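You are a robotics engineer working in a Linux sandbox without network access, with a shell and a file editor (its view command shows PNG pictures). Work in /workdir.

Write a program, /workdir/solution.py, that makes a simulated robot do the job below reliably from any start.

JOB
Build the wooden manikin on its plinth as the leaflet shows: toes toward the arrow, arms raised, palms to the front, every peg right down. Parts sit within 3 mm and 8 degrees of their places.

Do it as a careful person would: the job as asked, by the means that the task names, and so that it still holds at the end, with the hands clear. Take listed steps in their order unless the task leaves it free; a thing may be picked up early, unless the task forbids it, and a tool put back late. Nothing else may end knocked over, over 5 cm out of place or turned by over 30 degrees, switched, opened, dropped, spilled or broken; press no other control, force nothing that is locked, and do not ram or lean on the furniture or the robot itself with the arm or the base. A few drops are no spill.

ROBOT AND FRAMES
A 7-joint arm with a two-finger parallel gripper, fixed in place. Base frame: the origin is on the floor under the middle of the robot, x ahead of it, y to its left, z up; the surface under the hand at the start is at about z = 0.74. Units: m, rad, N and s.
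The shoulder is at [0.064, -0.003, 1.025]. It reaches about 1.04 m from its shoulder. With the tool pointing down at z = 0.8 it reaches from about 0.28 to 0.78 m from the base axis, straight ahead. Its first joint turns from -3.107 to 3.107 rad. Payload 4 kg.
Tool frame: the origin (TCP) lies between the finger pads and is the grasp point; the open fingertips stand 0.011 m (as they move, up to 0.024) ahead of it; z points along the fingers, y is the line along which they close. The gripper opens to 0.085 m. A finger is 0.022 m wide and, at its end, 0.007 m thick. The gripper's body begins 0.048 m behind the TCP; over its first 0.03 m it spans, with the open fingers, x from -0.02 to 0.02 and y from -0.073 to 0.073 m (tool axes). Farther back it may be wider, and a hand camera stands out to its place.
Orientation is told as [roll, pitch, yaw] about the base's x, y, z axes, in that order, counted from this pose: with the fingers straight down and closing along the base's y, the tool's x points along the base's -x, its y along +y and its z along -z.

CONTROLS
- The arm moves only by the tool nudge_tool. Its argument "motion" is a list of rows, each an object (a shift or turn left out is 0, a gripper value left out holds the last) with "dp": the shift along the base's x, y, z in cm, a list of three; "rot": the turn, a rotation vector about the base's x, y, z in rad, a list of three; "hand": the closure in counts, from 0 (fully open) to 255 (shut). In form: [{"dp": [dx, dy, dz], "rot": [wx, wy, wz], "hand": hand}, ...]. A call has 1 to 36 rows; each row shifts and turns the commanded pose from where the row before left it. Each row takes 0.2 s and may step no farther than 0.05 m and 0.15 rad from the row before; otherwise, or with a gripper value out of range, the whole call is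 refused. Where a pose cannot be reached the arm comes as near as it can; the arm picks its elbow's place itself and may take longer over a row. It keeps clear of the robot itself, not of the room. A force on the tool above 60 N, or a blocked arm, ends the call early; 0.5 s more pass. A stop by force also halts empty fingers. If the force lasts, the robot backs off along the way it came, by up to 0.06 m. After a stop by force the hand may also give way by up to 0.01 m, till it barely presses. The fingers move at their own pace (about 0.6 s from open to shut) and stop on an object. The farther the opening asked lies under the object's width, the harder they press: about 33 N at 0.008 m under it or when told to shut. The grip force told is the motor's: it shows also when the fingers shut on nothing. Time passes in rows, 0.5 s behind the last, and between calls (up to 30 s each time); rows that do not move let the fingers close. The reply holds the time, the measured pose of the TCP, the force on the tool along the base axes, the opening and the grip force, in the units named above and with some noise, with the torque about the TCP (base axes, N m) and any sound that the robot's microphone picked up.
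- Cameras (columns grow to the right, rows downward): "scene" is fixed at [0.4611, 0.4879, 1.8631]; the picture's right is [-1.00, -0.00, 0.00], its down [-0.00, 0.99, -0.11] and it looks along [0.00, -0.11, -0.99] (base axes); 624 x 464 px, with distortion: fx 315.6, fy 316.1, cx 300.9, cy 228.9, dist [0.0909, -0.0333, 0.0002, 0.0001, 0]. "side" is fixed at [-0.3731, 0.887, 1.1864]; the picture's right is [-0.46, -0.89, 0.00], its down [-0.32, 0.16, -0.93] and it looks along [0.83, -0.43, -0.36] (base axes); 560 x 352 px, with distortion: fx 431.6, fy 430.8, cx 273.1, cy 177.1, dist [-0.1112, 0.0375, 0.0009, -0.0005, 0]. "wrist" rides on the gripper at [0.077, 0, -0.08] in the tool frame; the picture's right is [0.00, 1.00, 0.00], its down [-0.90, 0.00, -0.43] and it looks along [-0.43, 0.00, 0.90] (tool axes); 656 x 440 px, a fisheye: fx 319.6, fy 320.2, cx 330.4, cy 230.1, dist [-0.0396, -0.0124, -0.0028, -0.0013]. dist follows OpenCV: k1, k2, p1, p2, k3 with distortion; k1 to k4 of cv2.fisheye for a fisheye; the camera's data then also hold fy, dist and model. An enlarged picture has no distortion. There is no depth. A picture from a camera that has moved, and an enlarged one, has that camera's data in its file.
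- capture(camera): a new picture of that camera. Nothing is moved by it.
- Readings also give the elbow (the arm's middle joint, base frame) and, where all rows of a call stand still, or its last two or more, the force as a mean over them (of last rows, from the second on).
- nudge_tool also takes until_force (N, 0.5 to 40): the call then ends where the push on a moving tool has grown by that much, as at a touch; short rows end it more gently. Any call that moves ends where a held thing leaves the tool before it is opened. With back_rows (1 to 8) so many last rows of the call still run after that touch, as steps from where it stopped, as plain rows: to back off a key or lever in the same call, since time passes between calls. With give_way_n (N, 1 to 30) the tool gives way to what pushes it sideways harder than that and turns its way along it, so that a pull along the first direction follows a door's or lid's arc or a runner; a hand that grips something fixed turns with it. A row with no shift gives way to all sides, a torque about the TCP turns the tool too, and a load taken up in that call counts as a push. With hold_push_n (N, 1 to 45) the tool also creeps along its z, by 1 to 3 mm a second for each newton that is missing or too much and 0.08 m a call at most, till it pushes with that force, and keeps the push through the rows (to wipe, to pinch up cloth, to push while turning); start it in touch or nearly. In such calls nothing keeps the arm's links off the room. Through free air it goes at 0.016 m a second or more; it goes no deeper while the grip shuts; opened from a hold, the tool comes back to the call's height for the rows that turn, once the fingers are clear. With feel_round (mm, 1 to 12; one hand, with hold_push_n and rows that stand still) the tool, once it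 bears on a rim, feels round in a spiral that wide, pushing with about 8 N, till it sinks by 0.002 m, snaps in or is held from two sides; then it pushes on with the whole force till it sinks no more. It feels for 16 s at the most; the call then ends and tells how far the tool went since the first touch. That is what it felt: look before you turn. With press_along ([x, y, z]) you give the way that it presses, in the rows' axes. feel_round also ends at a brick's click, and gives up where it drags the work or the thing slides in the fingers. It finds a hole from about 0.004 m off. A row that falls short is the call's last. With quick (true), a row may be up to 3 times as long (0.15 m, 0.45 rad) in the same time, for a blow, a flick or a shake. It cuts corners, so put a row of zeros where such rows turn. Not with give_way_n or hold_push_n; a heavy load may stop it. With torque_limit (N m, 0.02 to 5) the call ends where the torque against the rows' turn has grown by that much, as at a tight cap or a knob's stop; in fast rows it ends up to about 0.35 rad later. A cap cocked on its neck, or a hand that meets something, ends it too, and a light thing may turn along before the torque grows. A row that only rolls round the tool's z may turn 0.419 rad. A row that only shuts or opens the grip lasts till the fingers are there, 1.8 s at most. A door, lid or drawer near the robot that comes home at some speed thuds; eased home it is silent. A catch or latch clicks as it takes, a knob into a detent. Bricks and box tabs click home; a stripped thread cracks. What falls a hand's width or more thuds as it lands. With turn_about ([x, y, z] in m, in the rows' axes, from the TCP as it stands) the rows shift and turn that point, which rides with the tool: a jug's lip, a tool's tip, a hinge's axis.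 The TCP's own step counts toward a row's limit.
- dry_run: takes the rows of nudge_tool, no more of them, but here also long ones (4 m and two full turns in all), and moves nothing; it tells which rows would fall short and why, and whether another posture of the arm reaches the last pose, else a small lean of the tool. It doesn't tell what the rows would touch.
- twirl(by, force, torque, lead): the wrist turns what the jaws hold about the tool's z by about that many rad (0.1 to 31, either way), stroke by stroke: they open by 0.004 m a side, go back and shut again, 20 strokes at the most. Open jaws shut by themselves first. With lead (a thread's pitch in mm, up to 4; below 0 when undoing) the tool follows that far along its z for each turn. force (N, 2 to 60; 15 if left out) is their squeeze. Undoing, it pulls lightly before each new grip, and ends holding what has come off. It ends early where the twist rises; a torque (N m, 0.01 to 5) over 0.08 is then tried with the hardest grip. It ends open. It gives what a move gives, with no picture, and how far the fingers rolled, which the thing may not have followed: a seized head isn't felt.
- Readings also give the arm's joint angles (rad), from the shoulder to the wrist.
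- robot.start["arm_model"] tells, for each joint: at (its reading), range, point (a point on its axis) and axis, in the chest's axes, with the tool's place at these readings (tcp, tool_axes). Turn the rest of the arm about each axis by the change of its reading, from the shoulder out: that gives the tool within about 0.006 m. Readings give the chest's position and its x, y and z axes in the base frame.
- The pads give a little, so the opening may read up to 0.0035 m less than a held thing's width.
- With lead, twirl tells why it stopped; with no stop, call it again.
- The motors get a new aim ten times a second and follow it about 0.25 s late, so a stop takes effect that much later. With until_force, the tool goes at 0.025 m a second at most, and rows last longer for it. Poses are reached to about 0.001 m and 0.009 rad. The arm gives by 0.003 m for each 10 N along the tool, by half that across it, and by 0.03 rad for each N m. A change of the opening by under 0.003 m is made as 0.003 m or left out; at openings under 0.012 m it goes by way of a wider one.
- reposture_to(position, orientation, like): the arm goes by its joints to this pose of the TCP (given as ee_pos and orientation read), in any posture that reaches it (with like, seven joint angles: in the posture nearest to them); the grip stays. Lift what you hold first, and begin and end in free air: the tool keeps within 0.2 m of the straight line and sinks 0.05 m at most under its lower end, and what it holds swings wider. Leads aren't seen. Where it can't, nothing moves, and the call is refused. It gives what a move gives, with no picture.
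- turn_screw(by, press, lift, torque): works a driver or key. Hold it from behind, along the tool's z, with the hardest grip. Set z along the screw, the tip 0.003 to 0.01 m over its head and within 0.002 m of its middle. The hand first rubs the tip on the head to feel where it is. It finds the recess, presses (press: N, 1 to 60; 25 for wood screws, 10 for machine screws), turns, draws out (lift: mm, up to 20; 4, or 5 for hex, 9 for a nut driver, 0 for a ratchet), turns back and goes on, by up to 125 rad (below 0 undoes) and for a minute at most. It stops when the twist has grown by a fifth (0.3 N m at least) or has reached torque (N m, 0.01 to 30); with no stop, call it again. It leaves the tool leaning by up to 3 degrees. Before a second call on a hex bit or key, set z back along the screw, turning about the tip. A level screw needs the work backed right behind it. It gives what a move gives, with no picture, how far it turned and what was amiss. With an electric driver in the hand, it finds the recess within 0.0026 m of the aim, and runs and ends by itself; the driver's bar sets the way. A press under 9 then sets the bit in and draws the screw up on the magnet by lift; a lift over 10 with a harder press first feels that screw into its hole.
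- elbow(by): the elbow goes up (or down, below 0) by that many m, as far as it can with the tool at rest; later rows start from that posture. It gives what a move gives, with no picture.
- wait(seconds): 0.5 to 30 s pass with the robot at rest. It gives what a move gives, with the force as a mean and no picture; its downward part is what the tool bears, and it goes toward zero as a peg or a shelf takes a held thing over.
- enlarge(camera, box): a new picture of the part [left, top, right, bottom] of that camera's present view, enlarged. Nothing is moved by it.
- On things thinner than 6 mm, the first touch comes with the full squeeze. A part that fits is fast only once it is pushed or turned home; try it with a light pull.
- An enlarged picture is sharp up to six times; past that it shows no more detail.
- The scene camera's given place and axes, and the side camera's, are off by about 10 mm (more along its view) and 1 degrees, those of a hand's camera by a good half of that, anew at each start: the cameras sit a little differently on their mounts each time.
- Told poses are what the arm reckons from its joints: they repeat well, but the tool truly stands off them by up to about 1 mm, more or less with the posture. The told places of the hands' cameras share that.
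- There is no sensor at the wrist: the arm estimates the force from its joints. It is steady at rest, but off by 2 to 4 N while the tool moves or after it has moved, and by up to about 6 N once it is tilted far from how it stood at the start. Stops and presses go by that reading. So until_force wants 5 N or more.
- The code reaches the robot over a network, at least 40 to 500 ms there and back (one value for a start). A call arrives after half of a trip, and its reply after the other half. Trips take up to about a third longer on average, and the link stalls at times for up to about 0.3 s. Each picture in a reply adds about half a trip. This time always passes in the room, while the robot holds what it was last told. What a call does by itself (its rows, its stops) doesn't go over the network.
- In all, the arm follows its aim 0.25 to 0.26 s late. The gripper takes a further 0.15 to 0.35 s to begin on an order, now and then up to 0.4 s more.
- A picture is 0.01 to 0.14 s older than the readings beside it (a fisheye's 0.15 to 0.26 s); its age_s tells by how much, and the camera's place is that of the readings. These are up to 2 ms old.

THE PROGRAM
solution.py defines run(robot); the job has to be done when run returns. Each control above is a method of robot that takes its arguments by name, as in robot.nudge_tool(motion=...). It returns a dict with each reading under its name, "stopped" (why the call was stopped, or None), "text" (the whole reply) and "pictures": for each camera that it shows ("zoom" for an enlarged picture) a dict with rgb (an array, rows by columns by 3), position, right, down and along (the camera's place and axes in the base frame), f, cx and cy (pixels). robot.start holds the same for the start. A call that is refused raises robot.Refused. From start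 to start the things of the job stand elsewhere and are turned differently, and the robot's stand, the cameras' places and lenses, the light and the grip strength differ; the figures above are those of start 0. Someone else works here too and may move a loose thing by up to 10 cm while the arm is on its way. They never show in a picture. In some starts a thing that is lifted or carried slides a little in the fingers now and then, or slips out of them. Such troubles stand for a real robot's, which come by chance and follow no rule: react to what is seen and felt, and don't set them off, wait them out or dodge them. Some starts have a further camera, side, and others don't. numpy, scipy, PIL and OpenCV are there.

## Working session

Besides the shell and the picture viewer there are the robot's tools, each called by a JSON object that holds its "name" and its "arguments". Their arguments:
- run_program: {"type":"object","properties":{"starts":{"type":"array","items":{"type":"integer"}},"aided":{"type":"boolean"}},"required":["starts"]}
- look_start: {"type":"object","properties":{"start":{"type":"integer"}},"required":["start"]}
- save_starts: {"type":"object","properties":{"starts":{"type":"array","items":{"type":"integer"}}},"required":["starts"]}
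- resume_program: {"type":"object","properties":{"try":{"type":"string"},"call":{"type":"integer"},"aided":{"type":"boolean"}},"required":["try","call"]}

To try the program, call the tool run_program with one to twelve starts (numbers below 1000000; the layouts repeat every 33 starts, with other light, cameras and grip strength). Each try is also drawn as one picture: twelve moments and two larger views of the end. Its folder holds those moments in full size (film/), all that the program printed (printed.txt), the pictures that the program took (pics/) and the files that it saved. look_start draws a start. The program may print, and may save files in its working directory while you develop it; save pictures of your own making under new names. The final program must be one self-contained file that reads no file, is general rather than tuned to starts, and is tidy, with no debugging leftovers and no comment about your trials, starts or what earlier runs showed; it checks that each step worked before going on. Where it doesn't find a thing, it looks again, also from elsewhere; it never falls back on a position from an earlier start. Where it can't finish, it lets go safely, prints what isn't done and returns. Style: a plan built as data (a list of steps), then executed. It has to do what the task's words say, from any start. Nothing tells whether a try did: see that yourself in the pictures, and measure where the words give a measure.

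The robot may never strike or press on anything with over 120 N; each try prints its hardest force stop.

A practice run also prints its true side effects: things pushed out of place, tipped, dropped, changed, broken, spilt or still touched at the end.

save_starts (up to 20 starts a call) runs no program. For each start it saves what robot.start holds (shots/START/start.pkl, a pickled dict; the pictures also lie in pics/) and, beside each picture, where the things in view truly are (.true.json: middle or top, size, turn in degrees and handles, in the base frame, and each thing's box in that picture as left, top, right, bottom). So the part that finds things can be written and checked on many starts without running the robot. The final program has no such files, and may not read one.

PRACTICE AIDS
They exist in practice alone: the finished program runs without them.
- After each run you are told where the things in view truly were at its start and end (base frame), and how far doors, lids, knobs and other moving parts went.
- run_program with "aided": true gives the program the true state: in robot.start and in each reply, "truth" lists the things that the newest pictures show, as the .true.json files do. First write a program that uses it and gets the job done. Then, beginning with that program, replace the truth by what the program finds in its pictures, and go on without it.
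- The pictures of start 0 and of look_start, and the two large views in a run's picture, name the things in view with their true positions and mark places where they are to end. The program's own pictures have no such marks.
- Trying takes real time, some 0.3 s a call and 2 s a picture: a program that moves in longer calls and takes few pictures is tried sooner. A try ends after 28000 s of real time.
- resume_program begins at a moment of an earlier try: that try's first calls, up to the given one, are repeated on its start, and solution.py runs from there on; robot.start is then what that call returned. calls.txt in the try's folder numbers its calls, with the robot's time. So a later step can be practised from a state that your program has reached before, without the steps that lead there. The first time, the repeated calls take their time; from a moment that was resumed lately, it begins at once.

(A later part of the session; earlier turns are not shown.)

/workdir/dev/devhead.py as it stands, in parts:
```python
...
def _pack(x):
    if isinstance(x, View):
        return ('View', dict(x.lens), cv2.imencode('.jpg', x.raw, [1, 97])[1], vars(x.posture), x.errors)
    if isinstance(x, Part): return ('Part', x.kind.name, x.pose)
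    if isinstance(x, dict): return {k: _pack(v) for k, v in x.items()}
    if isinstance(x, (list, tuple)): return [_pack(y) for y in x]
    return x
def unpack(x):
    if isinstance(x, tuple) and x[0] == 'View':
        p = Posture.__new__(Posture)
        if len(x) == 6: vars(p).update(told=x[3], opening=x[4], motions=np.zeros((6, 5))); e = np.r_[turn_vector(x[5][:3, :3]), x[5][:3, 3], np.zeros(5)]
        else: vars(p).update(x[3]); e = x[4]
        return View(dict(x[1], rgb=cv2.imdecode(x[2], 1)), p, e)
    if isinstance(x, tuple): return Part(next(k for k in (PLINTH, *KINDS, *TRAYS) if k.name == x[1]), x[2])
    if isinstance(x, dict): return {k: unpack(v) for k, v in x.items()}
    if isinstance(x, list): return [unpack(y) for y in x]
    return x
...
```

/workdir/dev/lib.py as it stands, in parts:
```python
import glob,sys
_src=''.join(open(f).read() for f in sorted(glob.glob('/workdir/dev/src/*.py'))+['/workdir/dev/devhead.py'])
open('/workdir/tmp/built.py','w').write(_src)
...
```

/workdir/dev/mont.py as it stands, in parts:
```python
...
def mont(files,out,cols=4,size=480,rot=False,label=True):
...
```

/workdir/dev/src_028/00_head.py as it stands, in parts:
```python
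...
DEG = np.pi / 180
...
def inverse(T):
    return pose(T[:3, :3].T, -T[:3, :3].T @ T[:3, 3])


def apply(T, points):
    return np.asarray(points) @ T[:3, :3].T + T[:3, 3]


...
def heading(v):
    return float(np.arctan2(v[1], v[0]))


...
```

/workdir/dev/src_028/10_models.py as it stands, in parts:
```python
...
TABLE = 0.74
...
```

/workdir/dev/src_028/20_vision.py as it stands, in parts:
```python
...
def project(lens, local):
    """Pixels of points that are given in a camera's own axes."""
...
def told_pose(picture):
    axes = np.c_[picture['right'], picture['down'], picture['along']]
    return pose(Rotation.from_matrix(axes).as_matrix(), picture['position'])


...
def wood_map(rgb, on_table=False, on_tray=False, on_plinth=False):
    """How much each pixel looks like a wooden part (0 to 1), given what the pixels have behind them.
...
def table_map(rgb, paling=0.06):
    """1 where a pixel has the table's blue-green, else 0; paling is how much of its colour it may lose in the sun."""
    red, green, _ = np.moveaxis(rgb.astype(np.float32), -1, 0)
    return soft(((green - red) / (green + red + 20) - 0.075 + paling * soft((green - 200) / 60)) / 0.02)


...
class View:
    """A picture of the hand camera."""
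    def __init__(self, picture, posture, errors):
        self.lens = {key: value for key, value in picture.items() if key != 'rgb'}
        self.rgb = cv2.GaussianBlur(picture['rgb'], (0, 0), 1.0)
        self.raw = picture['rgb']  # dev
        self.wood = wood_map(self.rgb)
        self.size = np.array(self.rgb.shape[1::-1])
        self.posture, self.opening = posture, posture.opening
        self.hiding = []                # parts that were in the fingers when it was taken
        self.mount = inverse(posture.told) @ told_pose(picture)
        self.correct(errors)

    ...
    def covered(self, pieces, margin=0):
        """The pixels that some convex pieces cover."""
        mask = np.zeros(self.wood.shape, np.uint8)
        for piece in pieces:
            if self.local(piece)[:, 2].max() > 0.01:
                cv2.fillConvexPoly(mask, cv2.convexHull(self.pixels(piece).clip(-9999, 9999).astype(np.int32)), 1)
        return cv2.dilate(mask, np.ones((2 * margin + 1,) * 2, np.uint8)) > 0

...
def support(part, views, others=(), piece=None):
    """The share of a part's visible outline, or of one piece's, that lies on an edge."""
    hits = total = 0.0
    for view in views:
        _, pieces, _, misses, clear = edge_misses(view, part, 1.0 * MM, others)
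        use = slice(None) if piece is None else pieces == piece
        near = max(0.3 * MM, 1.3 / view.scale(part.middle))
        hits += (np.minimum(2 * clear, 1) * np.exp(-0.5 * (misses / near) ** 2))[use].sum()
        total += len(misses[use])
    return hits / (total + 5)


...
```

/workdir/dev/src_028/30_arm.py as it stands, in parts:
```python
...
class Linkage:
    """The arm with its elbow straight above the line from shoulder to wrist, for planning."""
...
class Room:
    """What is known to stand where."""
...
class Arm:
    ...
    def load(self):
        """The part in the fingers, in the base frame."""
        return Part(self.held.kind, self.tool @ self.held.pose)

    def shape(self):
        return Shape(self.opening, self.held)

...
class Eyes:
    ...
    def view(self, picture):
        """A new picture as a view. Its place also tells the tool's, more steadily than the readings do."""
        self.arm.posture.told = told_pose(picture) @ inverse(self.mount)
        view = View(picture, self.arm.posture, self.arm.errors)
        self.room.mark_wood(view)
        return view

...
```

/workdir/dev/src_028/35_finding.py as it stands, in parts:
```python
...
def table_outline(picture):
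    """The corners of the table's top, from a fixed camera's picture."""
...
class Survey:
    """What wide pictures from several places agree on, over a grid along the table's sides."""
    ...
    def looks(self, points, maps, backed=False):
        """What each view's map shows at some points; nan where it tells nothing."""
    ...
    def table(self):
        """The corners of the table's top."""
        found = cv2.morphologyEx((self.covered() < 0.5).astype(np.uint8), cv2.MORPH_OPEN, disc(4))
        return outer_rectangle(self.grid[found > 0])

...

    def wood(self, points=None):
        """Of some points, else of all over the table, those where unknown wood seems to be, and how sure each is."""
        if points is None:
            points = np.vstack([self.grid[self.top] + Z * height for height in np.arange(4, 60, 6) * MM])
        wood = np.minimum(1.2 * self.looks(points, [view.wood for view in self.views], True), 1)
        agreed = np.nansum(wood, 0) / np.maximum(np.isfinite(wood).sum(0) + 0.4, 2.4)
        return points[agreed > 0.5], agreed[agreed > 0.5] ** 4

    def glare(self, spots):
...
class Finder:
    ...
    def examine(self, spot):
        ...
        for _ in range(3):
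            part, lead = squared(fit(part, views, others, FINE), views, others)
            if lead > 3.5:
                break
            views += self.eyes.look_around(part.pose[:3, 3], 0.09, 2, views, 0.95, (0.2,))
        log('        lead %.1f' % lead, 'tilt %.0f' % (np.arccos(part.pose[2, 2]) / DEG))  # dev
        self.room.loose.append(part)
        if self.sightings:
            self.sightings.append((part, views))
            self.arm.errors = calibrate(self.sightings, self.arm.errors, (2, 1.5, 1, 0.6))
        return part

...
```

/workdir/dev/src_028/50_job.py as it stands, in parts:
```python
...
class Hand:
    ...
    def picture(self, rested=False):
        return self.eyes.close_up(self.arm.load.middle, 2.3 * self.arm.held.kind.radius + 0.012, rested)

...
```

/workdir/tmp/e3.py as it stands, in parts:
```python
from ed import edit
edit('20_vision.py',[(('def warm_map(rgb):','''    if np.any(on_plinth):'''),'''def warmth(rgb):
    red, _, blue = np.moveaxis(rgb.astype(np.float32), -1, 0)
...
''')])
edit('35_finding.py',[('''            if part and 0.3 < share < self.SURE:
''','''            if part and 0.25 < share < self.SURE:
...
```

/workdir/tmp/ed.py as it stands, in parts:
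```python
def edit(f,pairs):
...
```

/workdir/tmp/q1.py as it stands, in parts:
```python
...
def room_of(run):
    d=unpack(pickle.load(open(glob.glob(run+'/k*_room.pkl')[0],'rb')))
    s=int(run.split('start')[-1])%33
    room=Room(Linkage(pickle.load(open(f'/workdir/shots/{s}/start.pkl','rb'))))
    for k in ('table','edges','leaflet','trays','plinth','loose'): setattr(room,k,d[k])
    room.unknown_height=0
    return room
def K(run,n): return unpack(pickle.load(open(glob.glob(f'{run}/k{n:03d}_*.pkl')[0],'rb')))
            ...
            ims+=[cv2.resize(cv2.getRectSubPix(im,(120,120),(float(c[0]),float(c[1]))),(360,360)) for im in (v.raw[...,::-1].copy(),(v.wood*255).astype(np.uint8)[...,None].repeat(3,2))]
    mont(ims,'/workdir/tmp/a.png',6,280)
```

{"name": "run_program", "arguments": {"starts": [230,231,234,235,240,241,250,251,255,260,263,264]}}

```text
start 230: the program ran to its end; ended at 2574 s after 1060 calls; force stops 0; side effects: none; picture: runs/030_start230/film.png
truly, at the start (base frame, m): weighted plinth middle [0.566, -0.135, 0.75], turned -104.0 degrees; manikin hips middle [0.364, 0.062, 0.757], turned -91.0 degrees; manikin chest middle [0.638, -0.51, 0.775], turned -95.0 degrees; manikin head middle [0.343, -0.465, 0.771], turned 173.0 degrees; manikin foot middle [0.493, 0.296, 0.754], turned 30.0 degrees; manikin shin middle [0.472, 0.125, 0.784], turned -90.0 degrees; manikin thigh middle [0.346, -0.034, 0.752], turned -86.0 degrees; manikin upper arm middle [0.469, -0.329, 0.766], turned 90.0 degrees; manikin forearm middle [0.438, -0.115, 0.769], turned -74.0 degrees; manikin hand middle [0.367, -0.128, 0.764], turned 124.0 degrees; manikin foot middle [0.657, 0.156, 0.754], turned 92.0 degrees; manikin shin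 middle [0.473, 0.065, 0.784], turned -90.0 degrees; manikin thigh middle [0.402, 0.232, 0.752], turned -71.0 degrees; manikin upper arm middle [0.469, -0.47, 0.766], turned -90.0 degrees; manikin forearm middle [0.49, -0.585, 0.769], turned 5.0 degrees; manikin hand middle [0.426, -0.075, 0.764], turned -63.0 degrees
truly, at the end (base frame, m): weighted plinth middle [0.566, -0.135, 0.75], turned -104.0 degrees; manikin hips middle [0.573, -0.137, 0.934], turned -104.0 degrees; manikin chest middle [0.573, -0.137, 0.987], turned 76.0 degrees; manikin head middle [0.573, -0.137, 1.041], turned 166.0 degrees; manikin foot middle [0.563, -0.117, 0.767], turned -104.0 degrees; manikin shin middle [0.577, -0.12, 0.812], turned 166.0 degrees; manikin thigh middle [0.569, -0.153, 0.877], turned -14.0 degrees; manikin upper arm middle [0.588, -0.078, 1.02], turned 76.0 degrees; manikin forearm middle [0.594, -0.051, 1.057], turned 166.0 degrees; manikin hand middle [0.552, -0.224, 1.098], turned 76.0 degrees; manikin foot middle [0.555, -0.15, 0.767], turned -104.0 degrees; manikin shin middle [0.569, -0.153, 0.812], turned 76.0 degrees; manikin thigh middle [0.577, -0.12, 0.877], turned -14.0 degrees; manikin upper arm middle [0.559, -0.196, 1.02], turned -104.0 degrees; manikin forearm middle [0.552, -0.223, 1.057], turned 166.0 degrees; manikin hand middle [0.594, -0.05, 1.098], turned -104.0 degrees
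The manikin is built.

start 231: the program ran to its end; ended at 2316 s after 1008 calls; force stops 0; side effects: none; picture: runs/030_start231/film.png
truly, at the start (base frame, m): weighted plinth middle [0.457, 0.452, 0.75], turned -40.0 degrees; manikin hips middle [0.242, 0.835, 0.772], turned 136.0 degrees; manikin chest middle [0.619, 0.538, 0.775], turned 175.0 degrees; manikin head middle [0.419, 0.315, 0.771], turned -123.0 degrees; manikin foot middle [0.228, 0.432, 0.754], turned -166.0 degrees; manikin shin middle [0.235, 0.683, 0.784], turned -49.0 degrees; manikin thigh middle [0.204, 0.642, 0.752], turned 27.0 degrees; manikin upper arm middle [0.572, 0.305, 0.766], turned 135.0 degrees; manikin forearm middle [0.585, 0.429, 0.769], turned 122.0 degrees; manikin hand middle [0.556, 0.104, 0.764], turned -5.0 degrees; manikin foot middle [0.386, 0.534, 0.754], turned 27.0 degrees; manikin shin middle [0.274, 0.637, 0.784], turned -49.0 degrees; manikin thigh middle [0.322, 0.415, 0.752], turned 36.0 degrees; manikin upper arm middle [0.779, 0.181, 0.747], turned 103.0 degrees; manikin forearm middle [0.596, 0.208, 0.769], turned 89.0 degrees; manikin hand middle [0.368, 0.267, 0.764], turned 165.0 degrees
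truly, at the end (base frame, m): weighted plinth middle [0.457, 0.452, 0.75], turned -39.0 degrees; manikin hips middle [0.461, 0.458, 0.934], turned 141.0 degrees; manikin chest middle [0.461, 0.458, 0.987], turned 141.0 degrees; manikin head middle [0.461, 0.458, 1.041], turned -39.0 degrees; manikin foot middle [0.439, 0.457, 0.767], turned -39.0 degrees; manikin shin middle [0.448, 0.468, 0.812], turned 140.0 degrees; manikin thigh middle [0.448, 0.468, 0.877], turned 51.0 degrees; manikin upper arm middle [0.508, 0.419, 1.02], turned -39.0 degrees; manikin forearm middle [0.393, 0.514, 1.057], turned 51.0 degrees; manikin hand middle [0.392, 0.514, 1.098], turned 141.0 degrees; manikin foot middle [0.465, 0.436, 0.767], turned -39.0 degrees; manikin shin middle [0.475, 0.447, 0.812], turned -129.0 degrees; manikin thigh middle [0.475, 0.447, 0.877], turned 51.0 degrees; manikin upper arm middle [0.414, 0.496, 1.02], turned 141.0 degrees; manikin forearm middle [0.53, 0.401, 1.057], turned 141.0 degrees; manikin hand middle [0.53, 0.4, 1.098], turned -39.0 degrees
The manikin is built.

start 234: the program ran to its end; ended at 1998 s after 859 calls; force stops 0; side effects: none; picture: runs/030_start234/film.png
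truly, at the start (base frame, m): weighted plinth middle [0.505, -0.092, 0.75], turned 167.0 degrees; manikin hips middle [0.631, -0.037, 0.77], turned -173.0 degrees; manikin chest middle [0.464, -0.52, 0.775], turned 2.0 degrees; manikin head middle [0.336, -0.199, 0.771], turned 152.0 degrees; manikin foot middle [0.312, 0.285, 0.754], turned -109.0 degrees; manikin shin middle [0.4, 0.18, 0.784], turned -87.0 degrees; manikin thigh middle [0.329, 0.237, 0.752], turned 40.0 degrees; manikin upper arm middle [0.47, -0.29, 0.766], turned 90.0 degrees; manikin forearm middle [0.34, -0.382, 0.769], turned 34.0 degrees; manikin hand middle [0.48, 0.006, 0.764], turned -126.0 degrees; manikin foot middle [0.355, -0.071, 0.754], turned -159.0 degrees; manikin shin middle [0.404, 0.12, 0.784], turned -87.0 degrees; manikin thigh middle [0.511, 0.336, 0.752], turned -56.0 degrees; manikin upper arm middle [0.47, -0.431, 0.766], turned -90.0 degrees; manikin forearm middle [0.719, -0.226, 0.769], turned 108.0 degrees; manikin hand middle [0.6, -0.518, 0.764], turned 130.0 degrees
truly, at the end (base frame, m): weighted plinth middle [0.505, -0.092, 0.75], turned 167.0 degrees; manikin hips middle [0.503, -0.099, 0.934], turned 167.0 degrees; manikin chest middle [0.503, -0.099, 0.987], turned -13.0 degrees; manikin head middle [0.503, -0.099, 1.041], turned 167.0 degrees; manikin foot middle [0.49, -0.081, 0.767], turned 167.0 degrees; manikin shin middle [0.487, -0.095, 0.812], turned -103.0 degrees; manikin thigh middle [0.52, -0.103, 0.877], turned 167.0 degrees; manikin upper arm middle [0.562, -0.113, 1.02], turned -13.0 degrees; manikin forearm middle [0.417, -0.079, 1.057], turned 77.0 degrees; manikin hand middle [0.416, -0.079, 1.098], turned 167.0 degrees; manikin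 foot middle [0.523, -0.089, 0.767], turned 167.0 degrees; manikin shin middle [0.52, -0.103, 0.812], turned -103.0 degrees; manikin thigh middle [0.487, -0.095, 0.877], turned -13.0 degrees; manikin upper arm middle [0.444, -0.085, 1.02], turned 167.0 degrees; manikin forearm middle [0.589, -0.119, 1.057], turned 77.0 degrees; manikin hand middle [0.59, -0.119, 1.098], turned 167.0 degrees
The manikin is built.

start 235: the simulator could not run this start; take another

start 240: the simulator could not run this start; take another

start 241: the program ran to its end; ended at 3268 s after 1536 calls; force stops 0; side effects: none; picture: runs/030_start241/film.png
truly, at the start (base frame, m): weighted plinth middle [0.482, 0.403, 0.75], turned -50.0 degrees; manikin hips middle [0.102, 0.6, 0.77], turned 161.0 degrees; manikin chest middle [0.73, 0.407, 0.775], turned -46.0 degrees; manikin head middle [0.8, 0.267, 0.771], turned -73.0 degrees; manikin foot middle [0.206, 0.421, 0.754], turned -53.0 degrees; manikin shin middle [0.266, 0.532, 0.784], turned -46.0 degrees; manikin thigh middle [0.438, 0.251, 0.752], turned 35.0 degrees; manikin upper arm middle [0.608, 0.199, 0.766], turned 135.0 degrees; manikin forearm middle [0.575, 0.029, 0.769], turned 167.0 degrees; manikin hand middle [0.454, 0.301, 0.764], turned -78.0 degrees; manikin foot middle [0.216, 0.686, 0.754], turned 133.0 degrees; manikin shin middle [0.308, 0.489, 0.784], turned -46.0 degrees; manikin thigh middle [0.366, 0.651, 0.752], turned -141.0 degrees; manikin upper arm middle [0.707, 0.099, 0.766], turned -45.0 degrees; manikin forearm middle [0.864, 0.204, 0.769], turned 56.0 degrees; manikin hand middle [0.594, 0.116, 0.764], turned -76.0 degrees
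truly, at the end (base frame, m): weighted plinth middle [0.482, 0.403, 0.75], turned -50.0 degrees; manikin hips middle [0.488, 0.408, 0.934], turned -50.0 degrees; manikin chest middle [0.488, 0.408, 0.987], turned -50.0 degrees; manikin head middle [0.488, 0.408, 1.041], turned -140.0 degrees; manikin foot middle [0.466, 0.412, 0.767], turned -50.0 degrees; manikin shin middle [0.499, 0.395, 0.812], turned 130.0 degrees; manikin thigh middle [0.477, 0.421, 0.877], turned -140.0 degrees; manikin upper arm middle [0.448, 0.454, 1.02], turned 130.0 degrees; manikin forearm middle [0.545, 0.341, 1.057], turned 130.0 degrees; manikin hand middle [0.43, 0.476, 1.098], turned -50.0 degrees; manikin foot middle [0.488, 0.386, 0.767], turned -50.0 degrees; manikin shin middle [0.477, 0.421, 0.812], turned -140.0 degrees; manikin thigh middle [0.499, 0.395, 0.877], turned -140.0 degrees; manikin upper arm middle [0.527, 0.362, 1.02], turned -50.0 degrees; manikin forearm middle [0.43, 0.475, 1.057], turned 130.0 degrees; manikin hand middle [0.545, 0.339, 1.098], turned -50.0 degrees
Trouble: the shin slipped out of the fingers
Trouble: the shin slipped out of the fingers
Trouble: the shin slipped out of the fingers
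Trouble: the thigh slipped out of the fingers
Trouble: the left thigh cannot be set in as it lies in the fingers
Trouble: the left hand cannot be set in as it lies in the fingers
Trouble: the hand slipped out of the fingers
Trouble: the fingers did not close on the hand
Trouble: the fingers did not close on the hand
The manikin is built.

start 250: the simulator could not run this start; take another

start 251: the program ran to its end; ended at 2392 s after 1086 calls; force stops 0; side effects: none; picture: runs/030_start251/film.png
truly, at the start (base frame, m): weighted plinth middle [0.502, 0.0, 0.75], turned -90.0 degrees; manikin hips middle [0.367, 0.1, 0.77], turned -42.0 degrees; manikin chest middle [0.721, -0.228, 0.775], turned 62.0 degrees; manikin head middle [0.374, -0.084, 0.771], turned -108.0 degrees; manikin foot middle [0.651, 0.419, 0.754], turned 132.0 degrees; manikin shin middle [0.462, 0.291, 0.784], turned -88.0 degrees; manikin thigh middle [0.642, 0.145, 0.752], turned 166.0 degrees; manikin upper arm middle [0.463, -0.181, 0.766], turned 90.0 degrees; manikin forearm middle [0.679, -0.154, 0.769], turned 86.0 degrees; manikin hand middle [0.437, -0.097, 0.764], turned 59.0 degrees; manikin foot middle [0.294, 0.168, 0.754], turned -21.0 degrees; manikin shin middle [0.465, 0.231, 0.784], turned -88.0 degrees; manikin thigh middle [0.639, 0.233, 0.752], turned -67.0 degrees; manikin upper arm middle [0.515, -0.457, 0.747], turned 91.0 degrees; manikin forearm middle [0.603, -0.051, 0.769], turned 64.0 degrees; manikin hand middle [0.375, 0.012, 0.764], turned 62.0 degrees
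truly, at the end (base frame, m): weighted plinth middle [0.503, 0.0, 0.75], turned -90.0 degrees; manikin hips middle [0.511, 0.0, 0.934], turned 89.0 degrees; manikin chest middle [0.511, 0.0, 0.987], turned 89.0 degrees; manikin head middle [0.511, 0.0, 1.041], turned -1.0 degrees; manikin foot middle [0.496, -0.017, 0.767], turned -90.0 degrees; manikin shin middle [0.511, 0.017, 0.812], turned -91.0 degrees; manikin thigh middle [0.511, -0.017, 0.877], turned 179.0 degrees; manikin upper arm middle [0.511, 0.061, 1.02], turned 89.0 degrees; manikin forearm middle [0.51, -0.088, 1.057], turned -1.0 degrees; manikin hand middle [0.512, 0.09, 1.098], turned 89.0 degrees; manikin foot middle [0.496, 0.017, 0.767], turned -90.0 degrees; manikin shin middle [0.511, -0.017, 0.812], turned 89.0 degrees; manikin thigh middle [0.511, 0.017, 0.877], turned -1.0 degrees; manikin upper arm middle [0.51, -0.06, 1.02], turned -91.0 degrees; manikin forearm middle [0.512, 0.089, 1.057], turned -1.0 degrees; manikin hand middle [0.51, -0.09, 1.098], turned 89.0 degrees
Trouble: the foot slipped out of the fingers
Trouble: the left foot is not in its place
Trouble: the head is not where it was
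The manikin is built.

start 255: the program ran to its end; ended at 2422 s after 1079 calls; force stops 0; side effects: none; picture: runs/030_start255/film.png
truly, at the start (base frame, m): weighted plinth middle [0.343, 0.377, 0.75], turned -45.0 degrees; manikin hips middle [0.268, 0.689, 0.77], turned -127.0 degrees; manikin chest middle [0.738, 0.247, 0.775], turned -130.0 degrees; manikin head middle [0.409, 0.443, 0.771], turned 9.0 degrees; manikin foot middle [0.368, 0.523, 0.754], turned 21.0 degrees; manikin shin middle [0.138, 0.582, 0.784], turned -44.0 degrees; manikin thigh middle [0.235, 0.332, 0.752], turned 24.0 degrees; manikin upper arm middle [0.513, 0.366, 0.766], turned 142.0 degrees; manikin forearm middle [0.588, 0.161, 0.769], turned -43.0 degrees; manikin hand middle [0.544, 0.192, 0.746], turned 104.0 degrees; manikin foot middle [0.124, 0.403, 0.754], turned -155.0 degrees; manikin shin middle [0.182, 0.54, 0.784], turned -44.0 degrees; manikin thigh middle [0.343, 0.631, 0.752], turned -57.0 degrees; manikin upper arm middle [0.624, 0.279, 0.766], turned -38.0 degrees; manikin forearm middle [0.4, 0.263, 0.769], turned -163.0 degrees; manikin hand middle [0.279, 0.265, 0.764], turned -41.0 degrees
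truly, at the end (base frame, m): weighted plinth middle [0.343, 0.377, 0.75], turned -45.0 degrees; manikin hips middle [0.348, 0.383, 0.934], turned -45.0 degrees; manikin chest middle [0.348, 0.383, 0.987], turned -45.0 degrees; manikin head middle [0.348, 0.383, 1.041], turned -45.0 degrees; manikin foot middle [0.326, 0.385, 0.767], turned -45.0 degrees; manikin shin middle [0.36, 0.371, 0.812], turned -135.0 degrees; manikin thigh middle [0.336, 0.395, 0.877], turned -135.0 degrees; manikin upper arm middle [0.305, 0.425, 1.02], turned 135.0 degrees; manikin forearm middle [0.411, 0.321, 1.057], turned -135.0 degrees; manikin hand middle [0.412, 0.32, 1.098], turned -45.0 degrees; manikin foot middle [0.35, 0.36, 0.767], turned -45.0 degrees; manikin shin middle [0.336, 0.395, 0.812], turned 135.0 degrees; manikin thigh middle [0.36, 0.371, 0.877], turned -135.0 degrees; manikin upper arm middle [0.391, 0.34, 1.02], turned -44.0 degrees; manikin forearm middle [0.285, 0.445, 1.057], turned -45.0 degrees; manikin hand middle [0.284, 0.446, 1.098], turned -45.0 degrees
Trouble: the forearm slipped out of the fingers
The manikin is built.

start 260: the program did not end by itself; ended at 362 s after 196 calls; force stops 0; side effects: none; picture: runs/030_start260/film.png
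truly, at the start (base frame, m): weighted plinth middle [0.355, 0.269, 0.75], turned 66.0 degrees; manikin hips middle [0.098, 0.484, 0.77], turned -72.0 degrees; manikin chest middle [0.49, 0.347, 0.775], turned -141.0 degrees; manikin head middle [0.831, 0.201, 0.771], turned -21.0 degrees; manikin foot middle [0.446, 0.397, 0.754], turned 158.0 degrees; manikin shin middle [0.272, 0.536, 0.784], turned -39.0 degrees; manikin thigh middle [0.493, 0.503, 0.751], turned -141.0 degrees; manikin upper arm middle [0.573, 0.166, 0.766], turned 136.0 degrees; manikin forearm middle [0.813, 0.305, 0.769], turned -63.0 degrees; manikin hand middle [0.513, 0.127, 0.764], turned -76.0 degrees; manikin foot middle [0.431, 0.184, 0.754], turned -143.0 degrees; manikin shin middle [0.318, 0.498, 0.784], turned -39.0 degrees; manikin thigh middle [0.257, 0.695, 0.752], turned 175.0 degrees; manikin upper arm middle [0.674, 0.068, 0.766], turned -44.0 degrees; manikin forearm middle [0.393, 0.12, 0.769], turned 3.0 degrees; manikin hand middle [0.563, 0.288, 0.764], turned -82.0 degrees
truly, at the end (base frame, m): weighted plinth middle [0.355, 0.269, 0.75], turned 66.0 degrees; manikin hips middle [0.098, 0.484, 0.77], turned -72.0 degrees; manikin chest middle [0.49, 0.347, 0.775], turned -141.0 degrees; manikin head middle [0.831, 0.201, 0.771], turned -21.0 degrees; manikin foot middle [0.446, 0.397, 0.754], turned 158.0 degrees; manikin shin middle [0.272, 0.536, 0.784], turned -39.0 degrees; manikin thigh middle [0.493, 0.503, 0.751], turned -141.0 degrees; manikin upper arm middle [0.573, 0.166, 0.766], turned 136.0 degrees; manikin forearm middle [0.813, 0.305, 0.769], turned -63.0 degrees; manikin hand middle [0.513, 0.127, 0.764], turned -76.0 degrees; manikin foot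 middle [0.431, 0.184, 0.754], turned -143.0 degrees; manikin shin middle [0.318, 0.498, 0.784], turned -39.0 degrees; manikin thigh middle [0.257, 0.695, 0.752], turned 175.0 degrees; manikin upper arm middle [0.674, 0.068, 0.766], turned -44.0 degrees; manikin forearm middle [0.393, 0.12, 0.769], turned 3.0 degrees; manikin hand middle [0.563, 0.288, 0.764], turned -82.0 degrees

start 263: the program ran to its end; ended at 2296 s after 1021 calls; force stops 0; side effects: none; picture: runs/030_start263/film.png
truly, at the start (base frame, m): weighted plinth middle [0.566, -0.135, 0.75], turned -104.0 degrees; manikin hips middle [0.364, 0.062, 0.757], turned -91.0 degrees; manikin chest middle [0.638, -0.51, 0.775], turned -95.0 degrees; manikin head middle [0.343, -0.465, 0.771], turned 173.0 degrees; manikin foot middle [0.493, 0.296, 0.754], turned 30.0 degrees; manikin shin middle [0.472, 0.125, 0.784], turned -90.0 degrees; manikin thigh middle [0.346, -0.034, 0.752], turned -86.0 degrees; manikin upper arm middle [0.469, -0.329, 0.766], turned 90.0 degrees; manikin forearm middle [0.438, -0.115, 0.769], turned -74.0 degrees; manikin hand middle [0.367, -0.128, 0.764], turned 124.0 degrees; manikin foot middle [0.657, 0.156, 0.754], turned 93.0 degrees; manikin shin middle [0.473, 0.065, 0.784], turned -90.0 degrees; manikin thigh middle [0.402, 0.232, 0.752], turned -71.0 degrees; manikin upper arm middle [0.469, -0.47, 0.766], turned -90.0 degrees; manikin forearm middle [0.49, -0.585, 0.769], turned 5.0 degrees; manikin hand middle [0.426, -0.075, 0.764], turned -63.0 degrees
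truly, at the end (base frame, m): weighted plinth middle [0.566, -0.135, 0.75], turned -104.0 degrees; manikin hips middle [0.574, -0.137, 0.934], turned -104.0 degrees; manikin chest middle [0.574, -0.137, 0.987], turned -104.0 degrees; manikin head middle [0.574, -0.137, 1.041], turned 166.0 degrees; manikin foot middle [0.564, -0.117, 0.767], turned -104.0 degrees; manikin shin middle [0.57, -0.153, 0.812], turned 76.0 degrees; manikin thigh middle [0.57, -0.153, 0.877], turned 166.0 degrees; manikin upper arm middle [0.588, -0.078, 1.02], turned 76.0 degrees; manikin forearm middle [0.595, -0.051, 1.057], turned -104.0 degrees; manikin hand middle [0.595, -0.05, 1.098], turned 76.0 degrees; manikin foot middle [0.555, -0.15, 0.767], turned -103.0 degrees; manikin shin middle [0.578, -0.12, 0.812], turned 166.0 degrees; manikin thigh middle [0.578, -0.12, 0.877], turned -14.0 degrees; manikin upper arm middle [0.559, -0.196, 1.02], turned -104.0 degrees; manikin forearm middle [0.553, -0.223, 1.057], turned -14.0 degrees; manikin hand middle [0.553, -0.224, 1.098], turned -104.0 degrees
Trouble: the hips slipped out of the fingers
The manikin is built.

start 264: the program ran to its end; ended at 2471 s after 1056 calls; force stops 0; side effects: none; picture: runs/030_start264/film.png
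truly, at the start (base frame, m): weighted plinth middle [0.457, 0.452, 0.75], turned -40.0 degrees; manikin hips middle [0.242, 0.835, 0.772], turned 136.0 degrees; manikin chest middle [0.619, 0.538, 0.775], turned 175.0 degrees; manikin head middle [0.419, 0.315, 0.771], turned -123.0 degrees; manikin foot middle [0.228, 0.432, 0.754], turned -166.0 degrees; manikin shin middle [0.235, 0.683, 0.784], turned -49.0 degrees; manikin thigh middle [0.204, 0.642, 0.752], turned 27.0 degrees; manikin upper arm middle [0.572, 0.305, 0.766], turned 135.0 degrees; manikin forearm middle [0.585, 0.429, 0.769], turned 122.0 degrees; manikin hand middle [0.556, 0.104, 0.764], turned -5.0 degrees; manikin foot middle [0.386, 0.534, 0.754], turned 27.0 degrees; manikin shin middle [0.274, 0.637, 0.784], turned -49.0 degrees; manikin thigh middle [0.322, 0.415, 0.752], turned 36.0 degrees; manikin upper arm middle [0.779, 0.181, 0.747], turned 103.0 degrees; manikin forearm middle [0.596, 0.208, 0.769], turned 89.0 degrees; manikin hand middle [0.368, 0.267, 0.764], turned 165.0 degrees
truly, at the end (base frame, m): weighted plinth middle [0.457, 0.452, 0.75], turned -40.0 degrees; manikin hips middle [0.462, 0.458, 0.934], turned 140.0 degrees; manikin chest middle [0.462, 0.458, 0.987], turned 140.0 degrees; manikin head middle [0.462, 0.458, 1.041], turned 140.0 degrees; manikin foot middle [0.439, 0.457, 0.767], turned -39.0 degrees; manikin shin middle [0.475, 0.447, 0.812], turned -39.0 degrees; manikin thigh middle [0.449, 0.469, 0.877], turned 50.0 degrees; manikin upper arm middle [0.508, 0.419, 1.02], turned -40.0 degrees; manikin forearm middle [0.394, 0.514, 1.057], turned 50.0 degrees; manikin hand middle [0.393, 0.515, 1.098], turned -40.0 degrees; manikin foot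 middle [0.466, 0.436, 0.767], turned -40.0 degrees; manikin shin middle [0.448, 0.469, 0.812], turned -130.0 degrees; manikin thigh middle [0.475, 0.447, 0.877], turned 50.0 degrees; manikin upper arm middle [0.415, 0.496, 1.02], turned 140.0 degrees; manikin forearm middle [0.53, 0.401, 1.057], turned 50.0 degrees; manikin hand middle [0.531, 0.4, 1.098], turned -39.0 degrees
Trouble: the fingers did not close on the chest
The manikin is built.
```

```bash
cd /workdir; ls -la --time-style=full-iso runs/030_start260 | cut -c24-120; tail -8 runs/030_start260/log.txt; tail -5 runs/030_start260/calls.txt | cut -c1-250; cat runs/030_start260/printed.txt | tail; ls -d runs/03*; grep -h END runs/030*/log.txt; ls --time-style=full-iso -l runs/030*/film.png | cut -c30-120
```

```text
ent    4096 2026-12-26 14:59:30.914658114 +0000 .
ent    4096 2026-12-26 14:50:09.322683335 +0000 ..
ent    3862 1970-01-01 00:00:00.000000000 +0000 calls.txt
ent    4096 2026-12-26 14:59:30.390658138 +0000 film
ent 1828006 1970-01-01 00:00:00.000000000 +0000 film.png
ent 1072352 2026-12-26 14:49:46.594684356 +0000 k001_wide.pkl
ent  836971 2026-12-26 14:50:25.958682588 +0000 k002_plinth.pkl
ent    2049 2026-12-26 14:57:00.222664882 +0000 log.txt
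ent    4096 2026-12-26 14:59:04.766659289 +0000 pics
ent       0 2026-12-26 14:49:05.854686185 +0000 printed.txt
ent  122795 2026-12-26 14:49:05.463803333 +0000 solution.py
 306   heap (106, 0.1)
 324    spot [512.32 126.87] hand [512.56 126.6  764.36] 0.89
 324         lead inf tilt 0
 324   heap (315, 0.0)
 342    spot [672.09  69.32] upper arm [673.75  67.16 766.33] 0.91
 342         lead inf tilt 2
 342   heap (146, 0.1)
 362    spot [812.17 305.32] forearm [812.26 304.15 768.85] 0.85
192 355.0 s enlarge
193 358.8 s nudge_tool
194 360.9 s reposture_to
195 362.0 s wait
196 362.1 s enlarge
runs/030_start230
runs/030_start231
runs/030_start234
runs/030_start235
runs/030_start240
runs/030_start241
runs/030_start250
runs/030_start251
runs/030_start255
runs/030_start260
runs/030_start263
runs/030_start264
2574 END [] cpu 310
2315 END [] cpu 325
1998 END [] cpu 341
3268 END [] cpu 451
2392 END [] cpu 371
2422 END [] cpu 398
2296 END [] cpu 337
2471 END [] cpu 337
267 1970-01-01 00:00:00.000000000 +0000 runs/030_start230/film.png
705 1970-01-01 00:00:00.000000000 +0000 runs/030_start231/film.png
223 1970-01-01 00:00:00.000000000 +0000 runs/030_start234/film.png
852 1970-01-01 00:00:00.000000000 +0000 runs/030_start241/film.png
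492 1970-01-01 00:00:00.000000000 +0000 runs/030_start251/film.png
382 1970-01-01 00:00:00.000000000 +0000 runs/030_start255/film.png
006 1970-01-01 00:00:00.000000000 +0000 runs/030_start260/film.png
869 1970-01-01 00:00:00.000000000 +0000 runs/030_start263/film.png
434 1970-01-01 00:00:00.000000000 +0000 runs/030_start264/film.png
```

```bash
cd /workdir; for s in 235 240 250; do echo == $s; ls -l --time-style=full-iso runs/030_start$s | cut -c24-120 | tail -n +2; tail -2 runs/030_start$s/log.txt; done; free -m; cat /sys/fs/cgroup/memory.max /sys/fs/cgroup/memory.peak /sys/fs/cgroup/memory.events 2>/dev/null; dmesg 2>/dev/null | tail -5; df -h /workdir | tail -1; du -sh runs; ps aux --sort=-rss | head -5 | cut -c1-150
```

```text
== 235
t 1108417 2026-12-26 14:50:54.712167216 +0000 k001_wide.pkl
t 1026834 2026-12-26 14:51:43.936966082 +0000 k002_plinth.pkl
t    1206 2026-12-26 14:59:39.538657727 +0000 log.txt
t    4096 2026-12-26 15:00:12.322656255 +0000 pics
t       0 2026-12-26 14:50:09.759774878 +0000 printed.txt
t  122795 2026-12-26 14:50:09.332569808 +0000 solution.py
 272         lead inf tilt 0
 272   heap (392, 0.0)
== 240
t 1355025 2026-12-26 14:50:19.206682891 +0000 k001_wide.pkl
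t 1449037 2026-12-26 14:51:03.656811670 +0000 k002_plinth.pkl
t    2411 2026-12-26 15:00:41.326654952 +0000 log.txt
t    4096 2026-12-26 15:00:13.534656200 +0000 pics
t       0 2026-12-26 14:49:33.823457383 +0000 printed.txt
t  122795 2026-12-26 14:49:33.473678541 +0000 solution.py
 388   heap (125, 0.1)
 414    spot [309.09 324.9 ] forearm [309.79 324.44 769.29] 0.86
== 250
t 1398094 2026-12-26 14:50:26.516344345 +0000 k001_wide.pkl
t 1709511 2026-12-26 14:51:14.343196742 +0000 k002_plinth.pkl
t    1522 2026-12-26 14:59:34.926657934 +0000 log.txt
t    4096 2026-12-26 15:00:06.470656518 +0000 pics
t       0 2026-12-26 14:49:36.018684831 +0000 printed.txt
t  122795 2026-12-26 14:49:35.662168401 +0000 solution.py
 354         lead inf tilt 0
 354   heap (194, 0.1)
               total        used        free      shared  buff/cache   available
Mem:            3984         420        3071          13         762        3564
Swap:              0           0           0
/dev/vda        252G   21G   61G  26% /
18G	runs
USER       PID %CPU %MEM    VSZ   RSS TTY      STAT START   TIME COMMAND
root         1  0.9  0.3  68008 14796 ?        S<Ll Dec25  10:13 /process_api --firecracker-init --addr 0.0.0.0:2024 --max-ws-buffer-size 32768 --bloc
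agent    23386  0.0  0.1   7112  4176 ?        R    16:00   0:00 ps aux --sort=-rss
agent      446  0.0  0.0   6120  3584 ?        Ss   Dec25   0:01 bash /dev/fd/3
```

```bash
cd /workdir/tmp; cat > e.py <<'E'
from ed import *
edit('35_finding.py',[
("""        wood = np.minimum(1.2 * self.looks(points, [view.wood for view in self.views], True), 1)
        agreed = np.nansum(wood, 0) / np.maximum(np.isfinite(wood).sum(0) + 0.4, 2.4)
        return points[agreed > 0.5], agreed[agreed > 0.5] ** 4
""","""        agreed = np.concatenate([self.agreement(some) for some in np.array_split(points, len(points) // 150000 + 1)])
        return points[agreed > 0.5], agreed[agreed > 0.5] ** 4
"""),
("    def wood(self, points=None):",'''    def agreement(self, points):
        """The share of the views that see wood at each of some points."""
        wood = np.minimum(1.2 * self.looks(points, [view.wood for view in self.views], True), 1)
        return np.nansum(wood, 0) / np.maximum(np.isfinite(wood).sum(0) + 0.4, 2.4)

    def wood(self, points=None):'''),
("""            self.sightings.append((part, views))
""","""            for view in views:
                view.wood = None        # calibration needs their edges alone
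            self.sightings.append((part, views))
""")])
edit('20_vision.py',[("np.zeros(self.wood.shape, np.uint8)","np.zeros(self.rgb.shape[:2], np.uint8)"),
("        self.raw = picture['rgb']  # dev\n","        self.jpg = cv2.imencode('.jpg', picture['rgb'], [1, 97])[1]  # dev\n"),
("        self.wood = wood_map(self.rgb)\n","        self.wood = None                # its map of wood, which the room fills in\n")])
edit('/workdir/dev/devhead.py',[("cv2.imencode('.jpg', x.raw, [1, 97])[1]","x.jpg"),("        return View(dict(x[1], rgb=cv2.imdecode(x[2], 1)), p, e)","        raw = cv2.imdecode(x[2], 1); v = View(dict(x[1], rgb=raw), p, e); v.raw = raw; v.wood = wood_map(v.rgb)\n        return v")])
E
python3 e.py; grep -n 'View(' ../dev/src/*.py; python3 n8.py | head -7; cd ..; for s in 230 231 234 241 251 255 263 264; do echo "$s $(grep -c ' spot ' runs/030_start$s/log.txt) $(grep explored runs/030_start$s/log.txt | cut -c1-45) misses $(ls runs/030_start$s | grep -c miss) $(grep arrow runs/030_start$s/log.txt)"; done
```

```text
../dev/src/30_arm.py:338:        view = View(picture, self.arm.posture, self.arm.errors)
libs (78, 78)
program (100, 102)
54 (656, 656, 3) float32 sightings (384, 384)
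float32 marked (370, 388)
survey (407, 407)
trays (407, 419)
wood (419, 454) 16675
230 18  581 explored; missing [] surveys 1 [-7.8  -0 misses 0  118 arrow -0.12799859 2.9875984
231 16  547 explored; missing [] surveys 1 [-1.27 17 misses 0  108 arrow -0.09629202 2.6861362
234 15  549 explored; missing [] surveys 1 [-3.6  -4 misses 0  109 arrow 1.794957 -0.0859679
241 30  564 explored; missing [] surveys 1 [-1.52  8 misses 3   94 arrow -0.07727361 2.3916113
251 20  487 explored; missing [] surveys 1 [-0.68  8 misses 3  114 arrow -0.096310616 2.9442081
255 20  571 explored; missing [] surveys 1 [ -9.27   misses 1   93 arrow -0.100292206 2.6323757
263 19  521 explored; missing [] surveys 1 [-12.43   misses 0   98 arrow 0.007683277 2.685587
264 19  548 explored; missing [] surveys 1 [-0.72  1 misses 2  110 arrow -0.5275693 1.8470824
```

```bash
cd /workdir; grep 'TROUBLE\|== \|closed\|shove' runs/030_start241/log.txt | sed 's/  */ /g' | awk '/TROUBLE/{print p2; print p1; print; p1=""; p2=""; next}{p2=p1; p1=$0}' | grep . | cut -c1-105; grep -B4 -A3 TROUBLE runs/030_start264/log.txt | sed 's/  */ /g' | cut -c1-110; for s in 235 240 250 260; do echo $s; grep 'leaflet\|arrow\|tray\|spot' runs/030_start$s/log.txt | sed 's/  */ /g' | awk '/spot/{printf "%s ", $NF; next}{print}' | cut -c1-100; echo; done
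```

```text
 731 == right shin cost 0.00 final w 18.0 tilts 0 0 tcp [-0. 0. 50.19]
 758 closed 17.0 for 18.0 [ 0.4 0. -0.5] 42.0
 764 TROUBLE the shin slipped out of the fingers
 948 == left shin cost 1.59 final w 18.0 tilts 14 75 tcp [19.03 -5.1 43.08]
 970 closed 17.0 for 18.0 [ 0.4 -1. 0.6] 42.5
 976 TROUBLE the shin slipped out of the fingers
1088 == left shin cost 2.61 final w 18.0 tilts 17 75 tcp [10.69 18.52 36.8 ]
1110 closed 18.1 for 18.0 [ 0.3 -0.5 0.2] 41.9
1118 TROUBLE the shin slipped out of the fingers
1522 == left thigh cost 1.76 final w 24.2 tilts 20 75 tcp [18.77 -5.03 44.31]
1538 closed 24.4 for 24.2 [-0.4 -0.3 0.4] 41.6
1543 TROUBLE the thigh slipped out of the fingers
1606 == left thigh cost 3.20 final w 24.3 tilts 17 75 tcp [ 12.99 -12.92 52.29]
1630 closed 23.7 for 24.3 [ 1. -1.2 -0.2] 42.4
1652 TROUBLE the left thigh cannot be set in as it lies in the fingers
2624 == left hand cost 2.86 final w 20.4 tilts 15 15 tcp [ 0.46 -3.06 30.57]
2644 closed 21.1 for 20.4 [ 0. -0.9 -0.2] 42.4
2658 TROUBLE the left hand cannot be set in as it lies in the fingers
2679 TROUBLE the hand slipped out of the fingers
2918 == left hand cost 4.58 final w 20.4 tilts 32 60 tcp [-3.09 20.61 21.52]
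2931 closed 11.5 for 20.4 [ 0.3 -1.8 4.4] 41.9
2934 TROUBLE the fingers did not close on the hand
3013 == left hand cost 4.87 final w 20.4 tilts 32 60 tcp [-3.33 22.2 20.73]
3033 closed 11.8 for 20.4 [ 2.7 -2. 15.8] 41.5
3037 TROUBLE the fingers did not close on the hand
1267 == chest cost 0.49 final w 36.0 tilts 30 30 tcp [ 5.56 0. 44.63]
1283 at pick [-0.04 -0.12 0.39] [ 0.1 -0.1 -0.02] 0.93
1291 open 6.5 [-0.39 0.31 -0.63]
1293 closed 0.0 for 36.0 [ 0.6 -0.6 -2.5] 14.5
1298 TROUBLE the fingers did not close on the chest
1315 plinth [-0.11 -0.05 -0.01] 0.88
1330 socket thigh [ 0.34 0.02 -0.24] [-0.19 -0.44 -0.18] 0.90
1330 socket thigh [ 0.08 0.08 -0.1 ] [0. 0.06 0.47] 0.72
235
 54 leaflet [0.92, 0.41] [0.81 0.07] 0.7848254461417642
 103 arrow 2.3071115 -0.33585
 103 leaflet [0.92, 0.4] [0.8 0.07] 0.7848254461417642
 103 small tray 0.96 [ 365.72 -299.35 748.66] [-0.25 0.16 -0. ]
 103 short tray 0.90 [511.2 161.79 748.66] [-1.47 0.25 0. ]
 103 long tray 0.90 [ 511.2 -359.63 748.66] [ 0.38 0.9 -0. ]
0.81 0.77 0.90 0.80 0.88 0.74 

240
 47 leaflet [0.92, 0.35] [0.48 0.76] 45.000006830188354
 99 arrow -0.076815605 2.504249
 99 leaflet [0.93, 0.4] [0.49 0.76] 45.000006830188354
 99 long tray 0.95 [615.31 248.17 749.67] [0.91 1.06 0. ]
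 99 short tray 0.95 [251.26 651.04 749.67] [ 1.72 0.88 -0. ]
 99 small tray 0.93 [470.18 187.9 749.67] [0.03 0.19 0. ]
0.90 0.78 0.93 0.83 0.89 0.91 0.75 0.88 0.90 0.89 0.94 0.87 0.92 0.86 

250
 60 leaflet [0.69, 0.54] [0.44 0.8 ] 29.999999999999996
 117 arrow 2.8451858 -0.3981434
 117 leaflet [0.7, 0.57] [0.4 0.86] 0.0
 117 long tray 0.89 [580.76 269.96 749.14] [0.76 1.96 0. ]
 117 small tray 0.88 [434.21 222.89 749.14] [ 1.21 -0.11 0. ]
 117 short tray 0.88 [225.96 662.09 749.14] [-0.04 1.09 0. ]
0.86 0.84 0.91 0.72 0.82 0.88 0.88 0.81 0.91 

260
 45 leaflet [0.92, 0.3] [0.52 0.71] 45.00003794550188
 90 arrow 2.3770218 -0.056928873
 90 leaflet [0.94, 0.27] [0.51 0.7 ] 45.00003794550188
 90 long tray 0.94 [651.64 145.65 749.27] [ 0.57 -1.3 0. ]
 90 small tray 0.89 [505.4 81.22 749.27] [0.7 0.02 0. ]
 90 short tray 0.88 [319.47 546.72 749.27] [-0.67 0.96 -0. ]
0.79 0.88 0.72 0.88 0.93 0.88 0.80 0.92 0.95 0.92 0.90 0.89 0.91 0.85 
```

```bash
cd /workdir/tmp; cat > n9.py <<'E'
from q1 import *
ims=[]
s=250
st=pickle.load(open(f'/workdir/shots/{s}/start.pkl','rb')); p=st['pictures']['scene']
c=table_outline(p); print(c)
at=project(p,apply(inverse(told_pose(p)),np.c_[c,np.full(4,TABLE)]))
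im=p['rgb'][...,::-1].copy(); cv2.polylines(im,[at.astype(np.int32)],True,(0,0,255),1); ims.append(im)
ims.append((table_map(cv2.GaussianBlur(p['rgb'], (0, 0), 1))*255).astype(np.uint8)[...,None].repeat(3,2))
corners,wide=K('/workdir/runs/030_start250',1)
room=Room(Linkage(st)); sv=Survey(room,corners,wide)
ims.append((np.nan_to_num(sv.covered(),nan=.5)*255).astype(np.uint8)[...,None].repeat(3,2)); print(sv.table())
mont(ims,'/workdir/tmp/a.png',3,560)
for s in list(range(33))+list(range(230,270)):
    st=pickle.load(open(f'/workdir/shots/{s}/start.pkl','rb')); c=table_outline(st['pictures']['scene'])
    across, along = sorted(c[1:3] - c[:2], key=np.linalg.norm); m=c.mean(0)
    print(f'{s%33}:{np.linalg.norm(across):.2f}x{np.linalg.norm(along):.2f}@{heading(across*np.sign(across@m))/DEG:.0f}',end=' ')
E
python3 n9.py
```

```text
[[-0.07 -0.13]
 [ 0.81 -0.13]
 [ 0.81  1.02]
 [-0.07  1.02]]
[[-0.239  0.767]
 [ 0.649 -0.21 ]
 [ 1.175  0.268]
 [ 0.287  1.245]]
0:0.72x1.32@46 1:0.70x1.29@45 2:0.68x1.28@45 3:0.69x1.27@0 4:0.69x1.20@0 5:0.70x1.30@0 6:0.70x1.29@45 7:0.69x1.21@0 8:0.70x1.33@45 9:0.70x1.30@46 10:0.70x1.30@45 11:0.70x1.29@46 12:0.71x1.30@45 13:0.69x1.28@45 14:0.72x1.31@45 15:0.71x1.31@45 16:0.71x1.31@45 17:0.71x1.29@45 18:0.71x1.32@0 19:0.70x1.30@45 20:0.70x1.29@-1 21:0.69x1.30@45 22:0.69x1.29@45 23:0.68x1.27@45 24:0.71x1.31@45 25:0.69x1.28@45 26:0.71x1.31@46 27:0.69x1.28@0 28:0.71x1.29@45 29:0.71x1.31@45 30:0.69x1.29@1 31:0.69x1.25@45 32:0.68x1.28@0 32:0.70x1.29@0 0:0.71x1.31@45 1:0.70x1.26@45 2:0.70x1.30@46 3:0.68x1.28@0 4:0.69x1.30@1 5:0.69x1.27@0 6:0.70x1.30@46 7:0.70x1.30@0 8:0.69x1.28@45 9:0.71x1.32@45 10:0.69x1.22@45 11:0.70x1.29@45 12:0.71x1.31@45 13:0.70x1.14@45 14:0.71x1.30@46 15:0.71x1.27@45 16:0.69x1.29@45 17:0.71x1.31@45 18:0.71x1.30@2 19:0.88x1.15@0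 20:0.70x1.29@0 21:0.70x1.30@45 22:0.70x1.21@46 23:0.69x1.29@45 24:0.71x1.30@45 25:0.69x1.30@45 26:0.71x1.31@44 27:0.71x1.31@0 28:0.69x1.27@45 29:0.70x1.28@45 30:0.70x1.29@0 31:0.71x1.32@45 32:0.66x1.30@0 0:0.71x1.29@45 1:0.71x1.32@45 2:0.69x1.29@45 3:0.70x1.30@-1 4:0.70x1.30@0 5:0.69x1.30@0 
```

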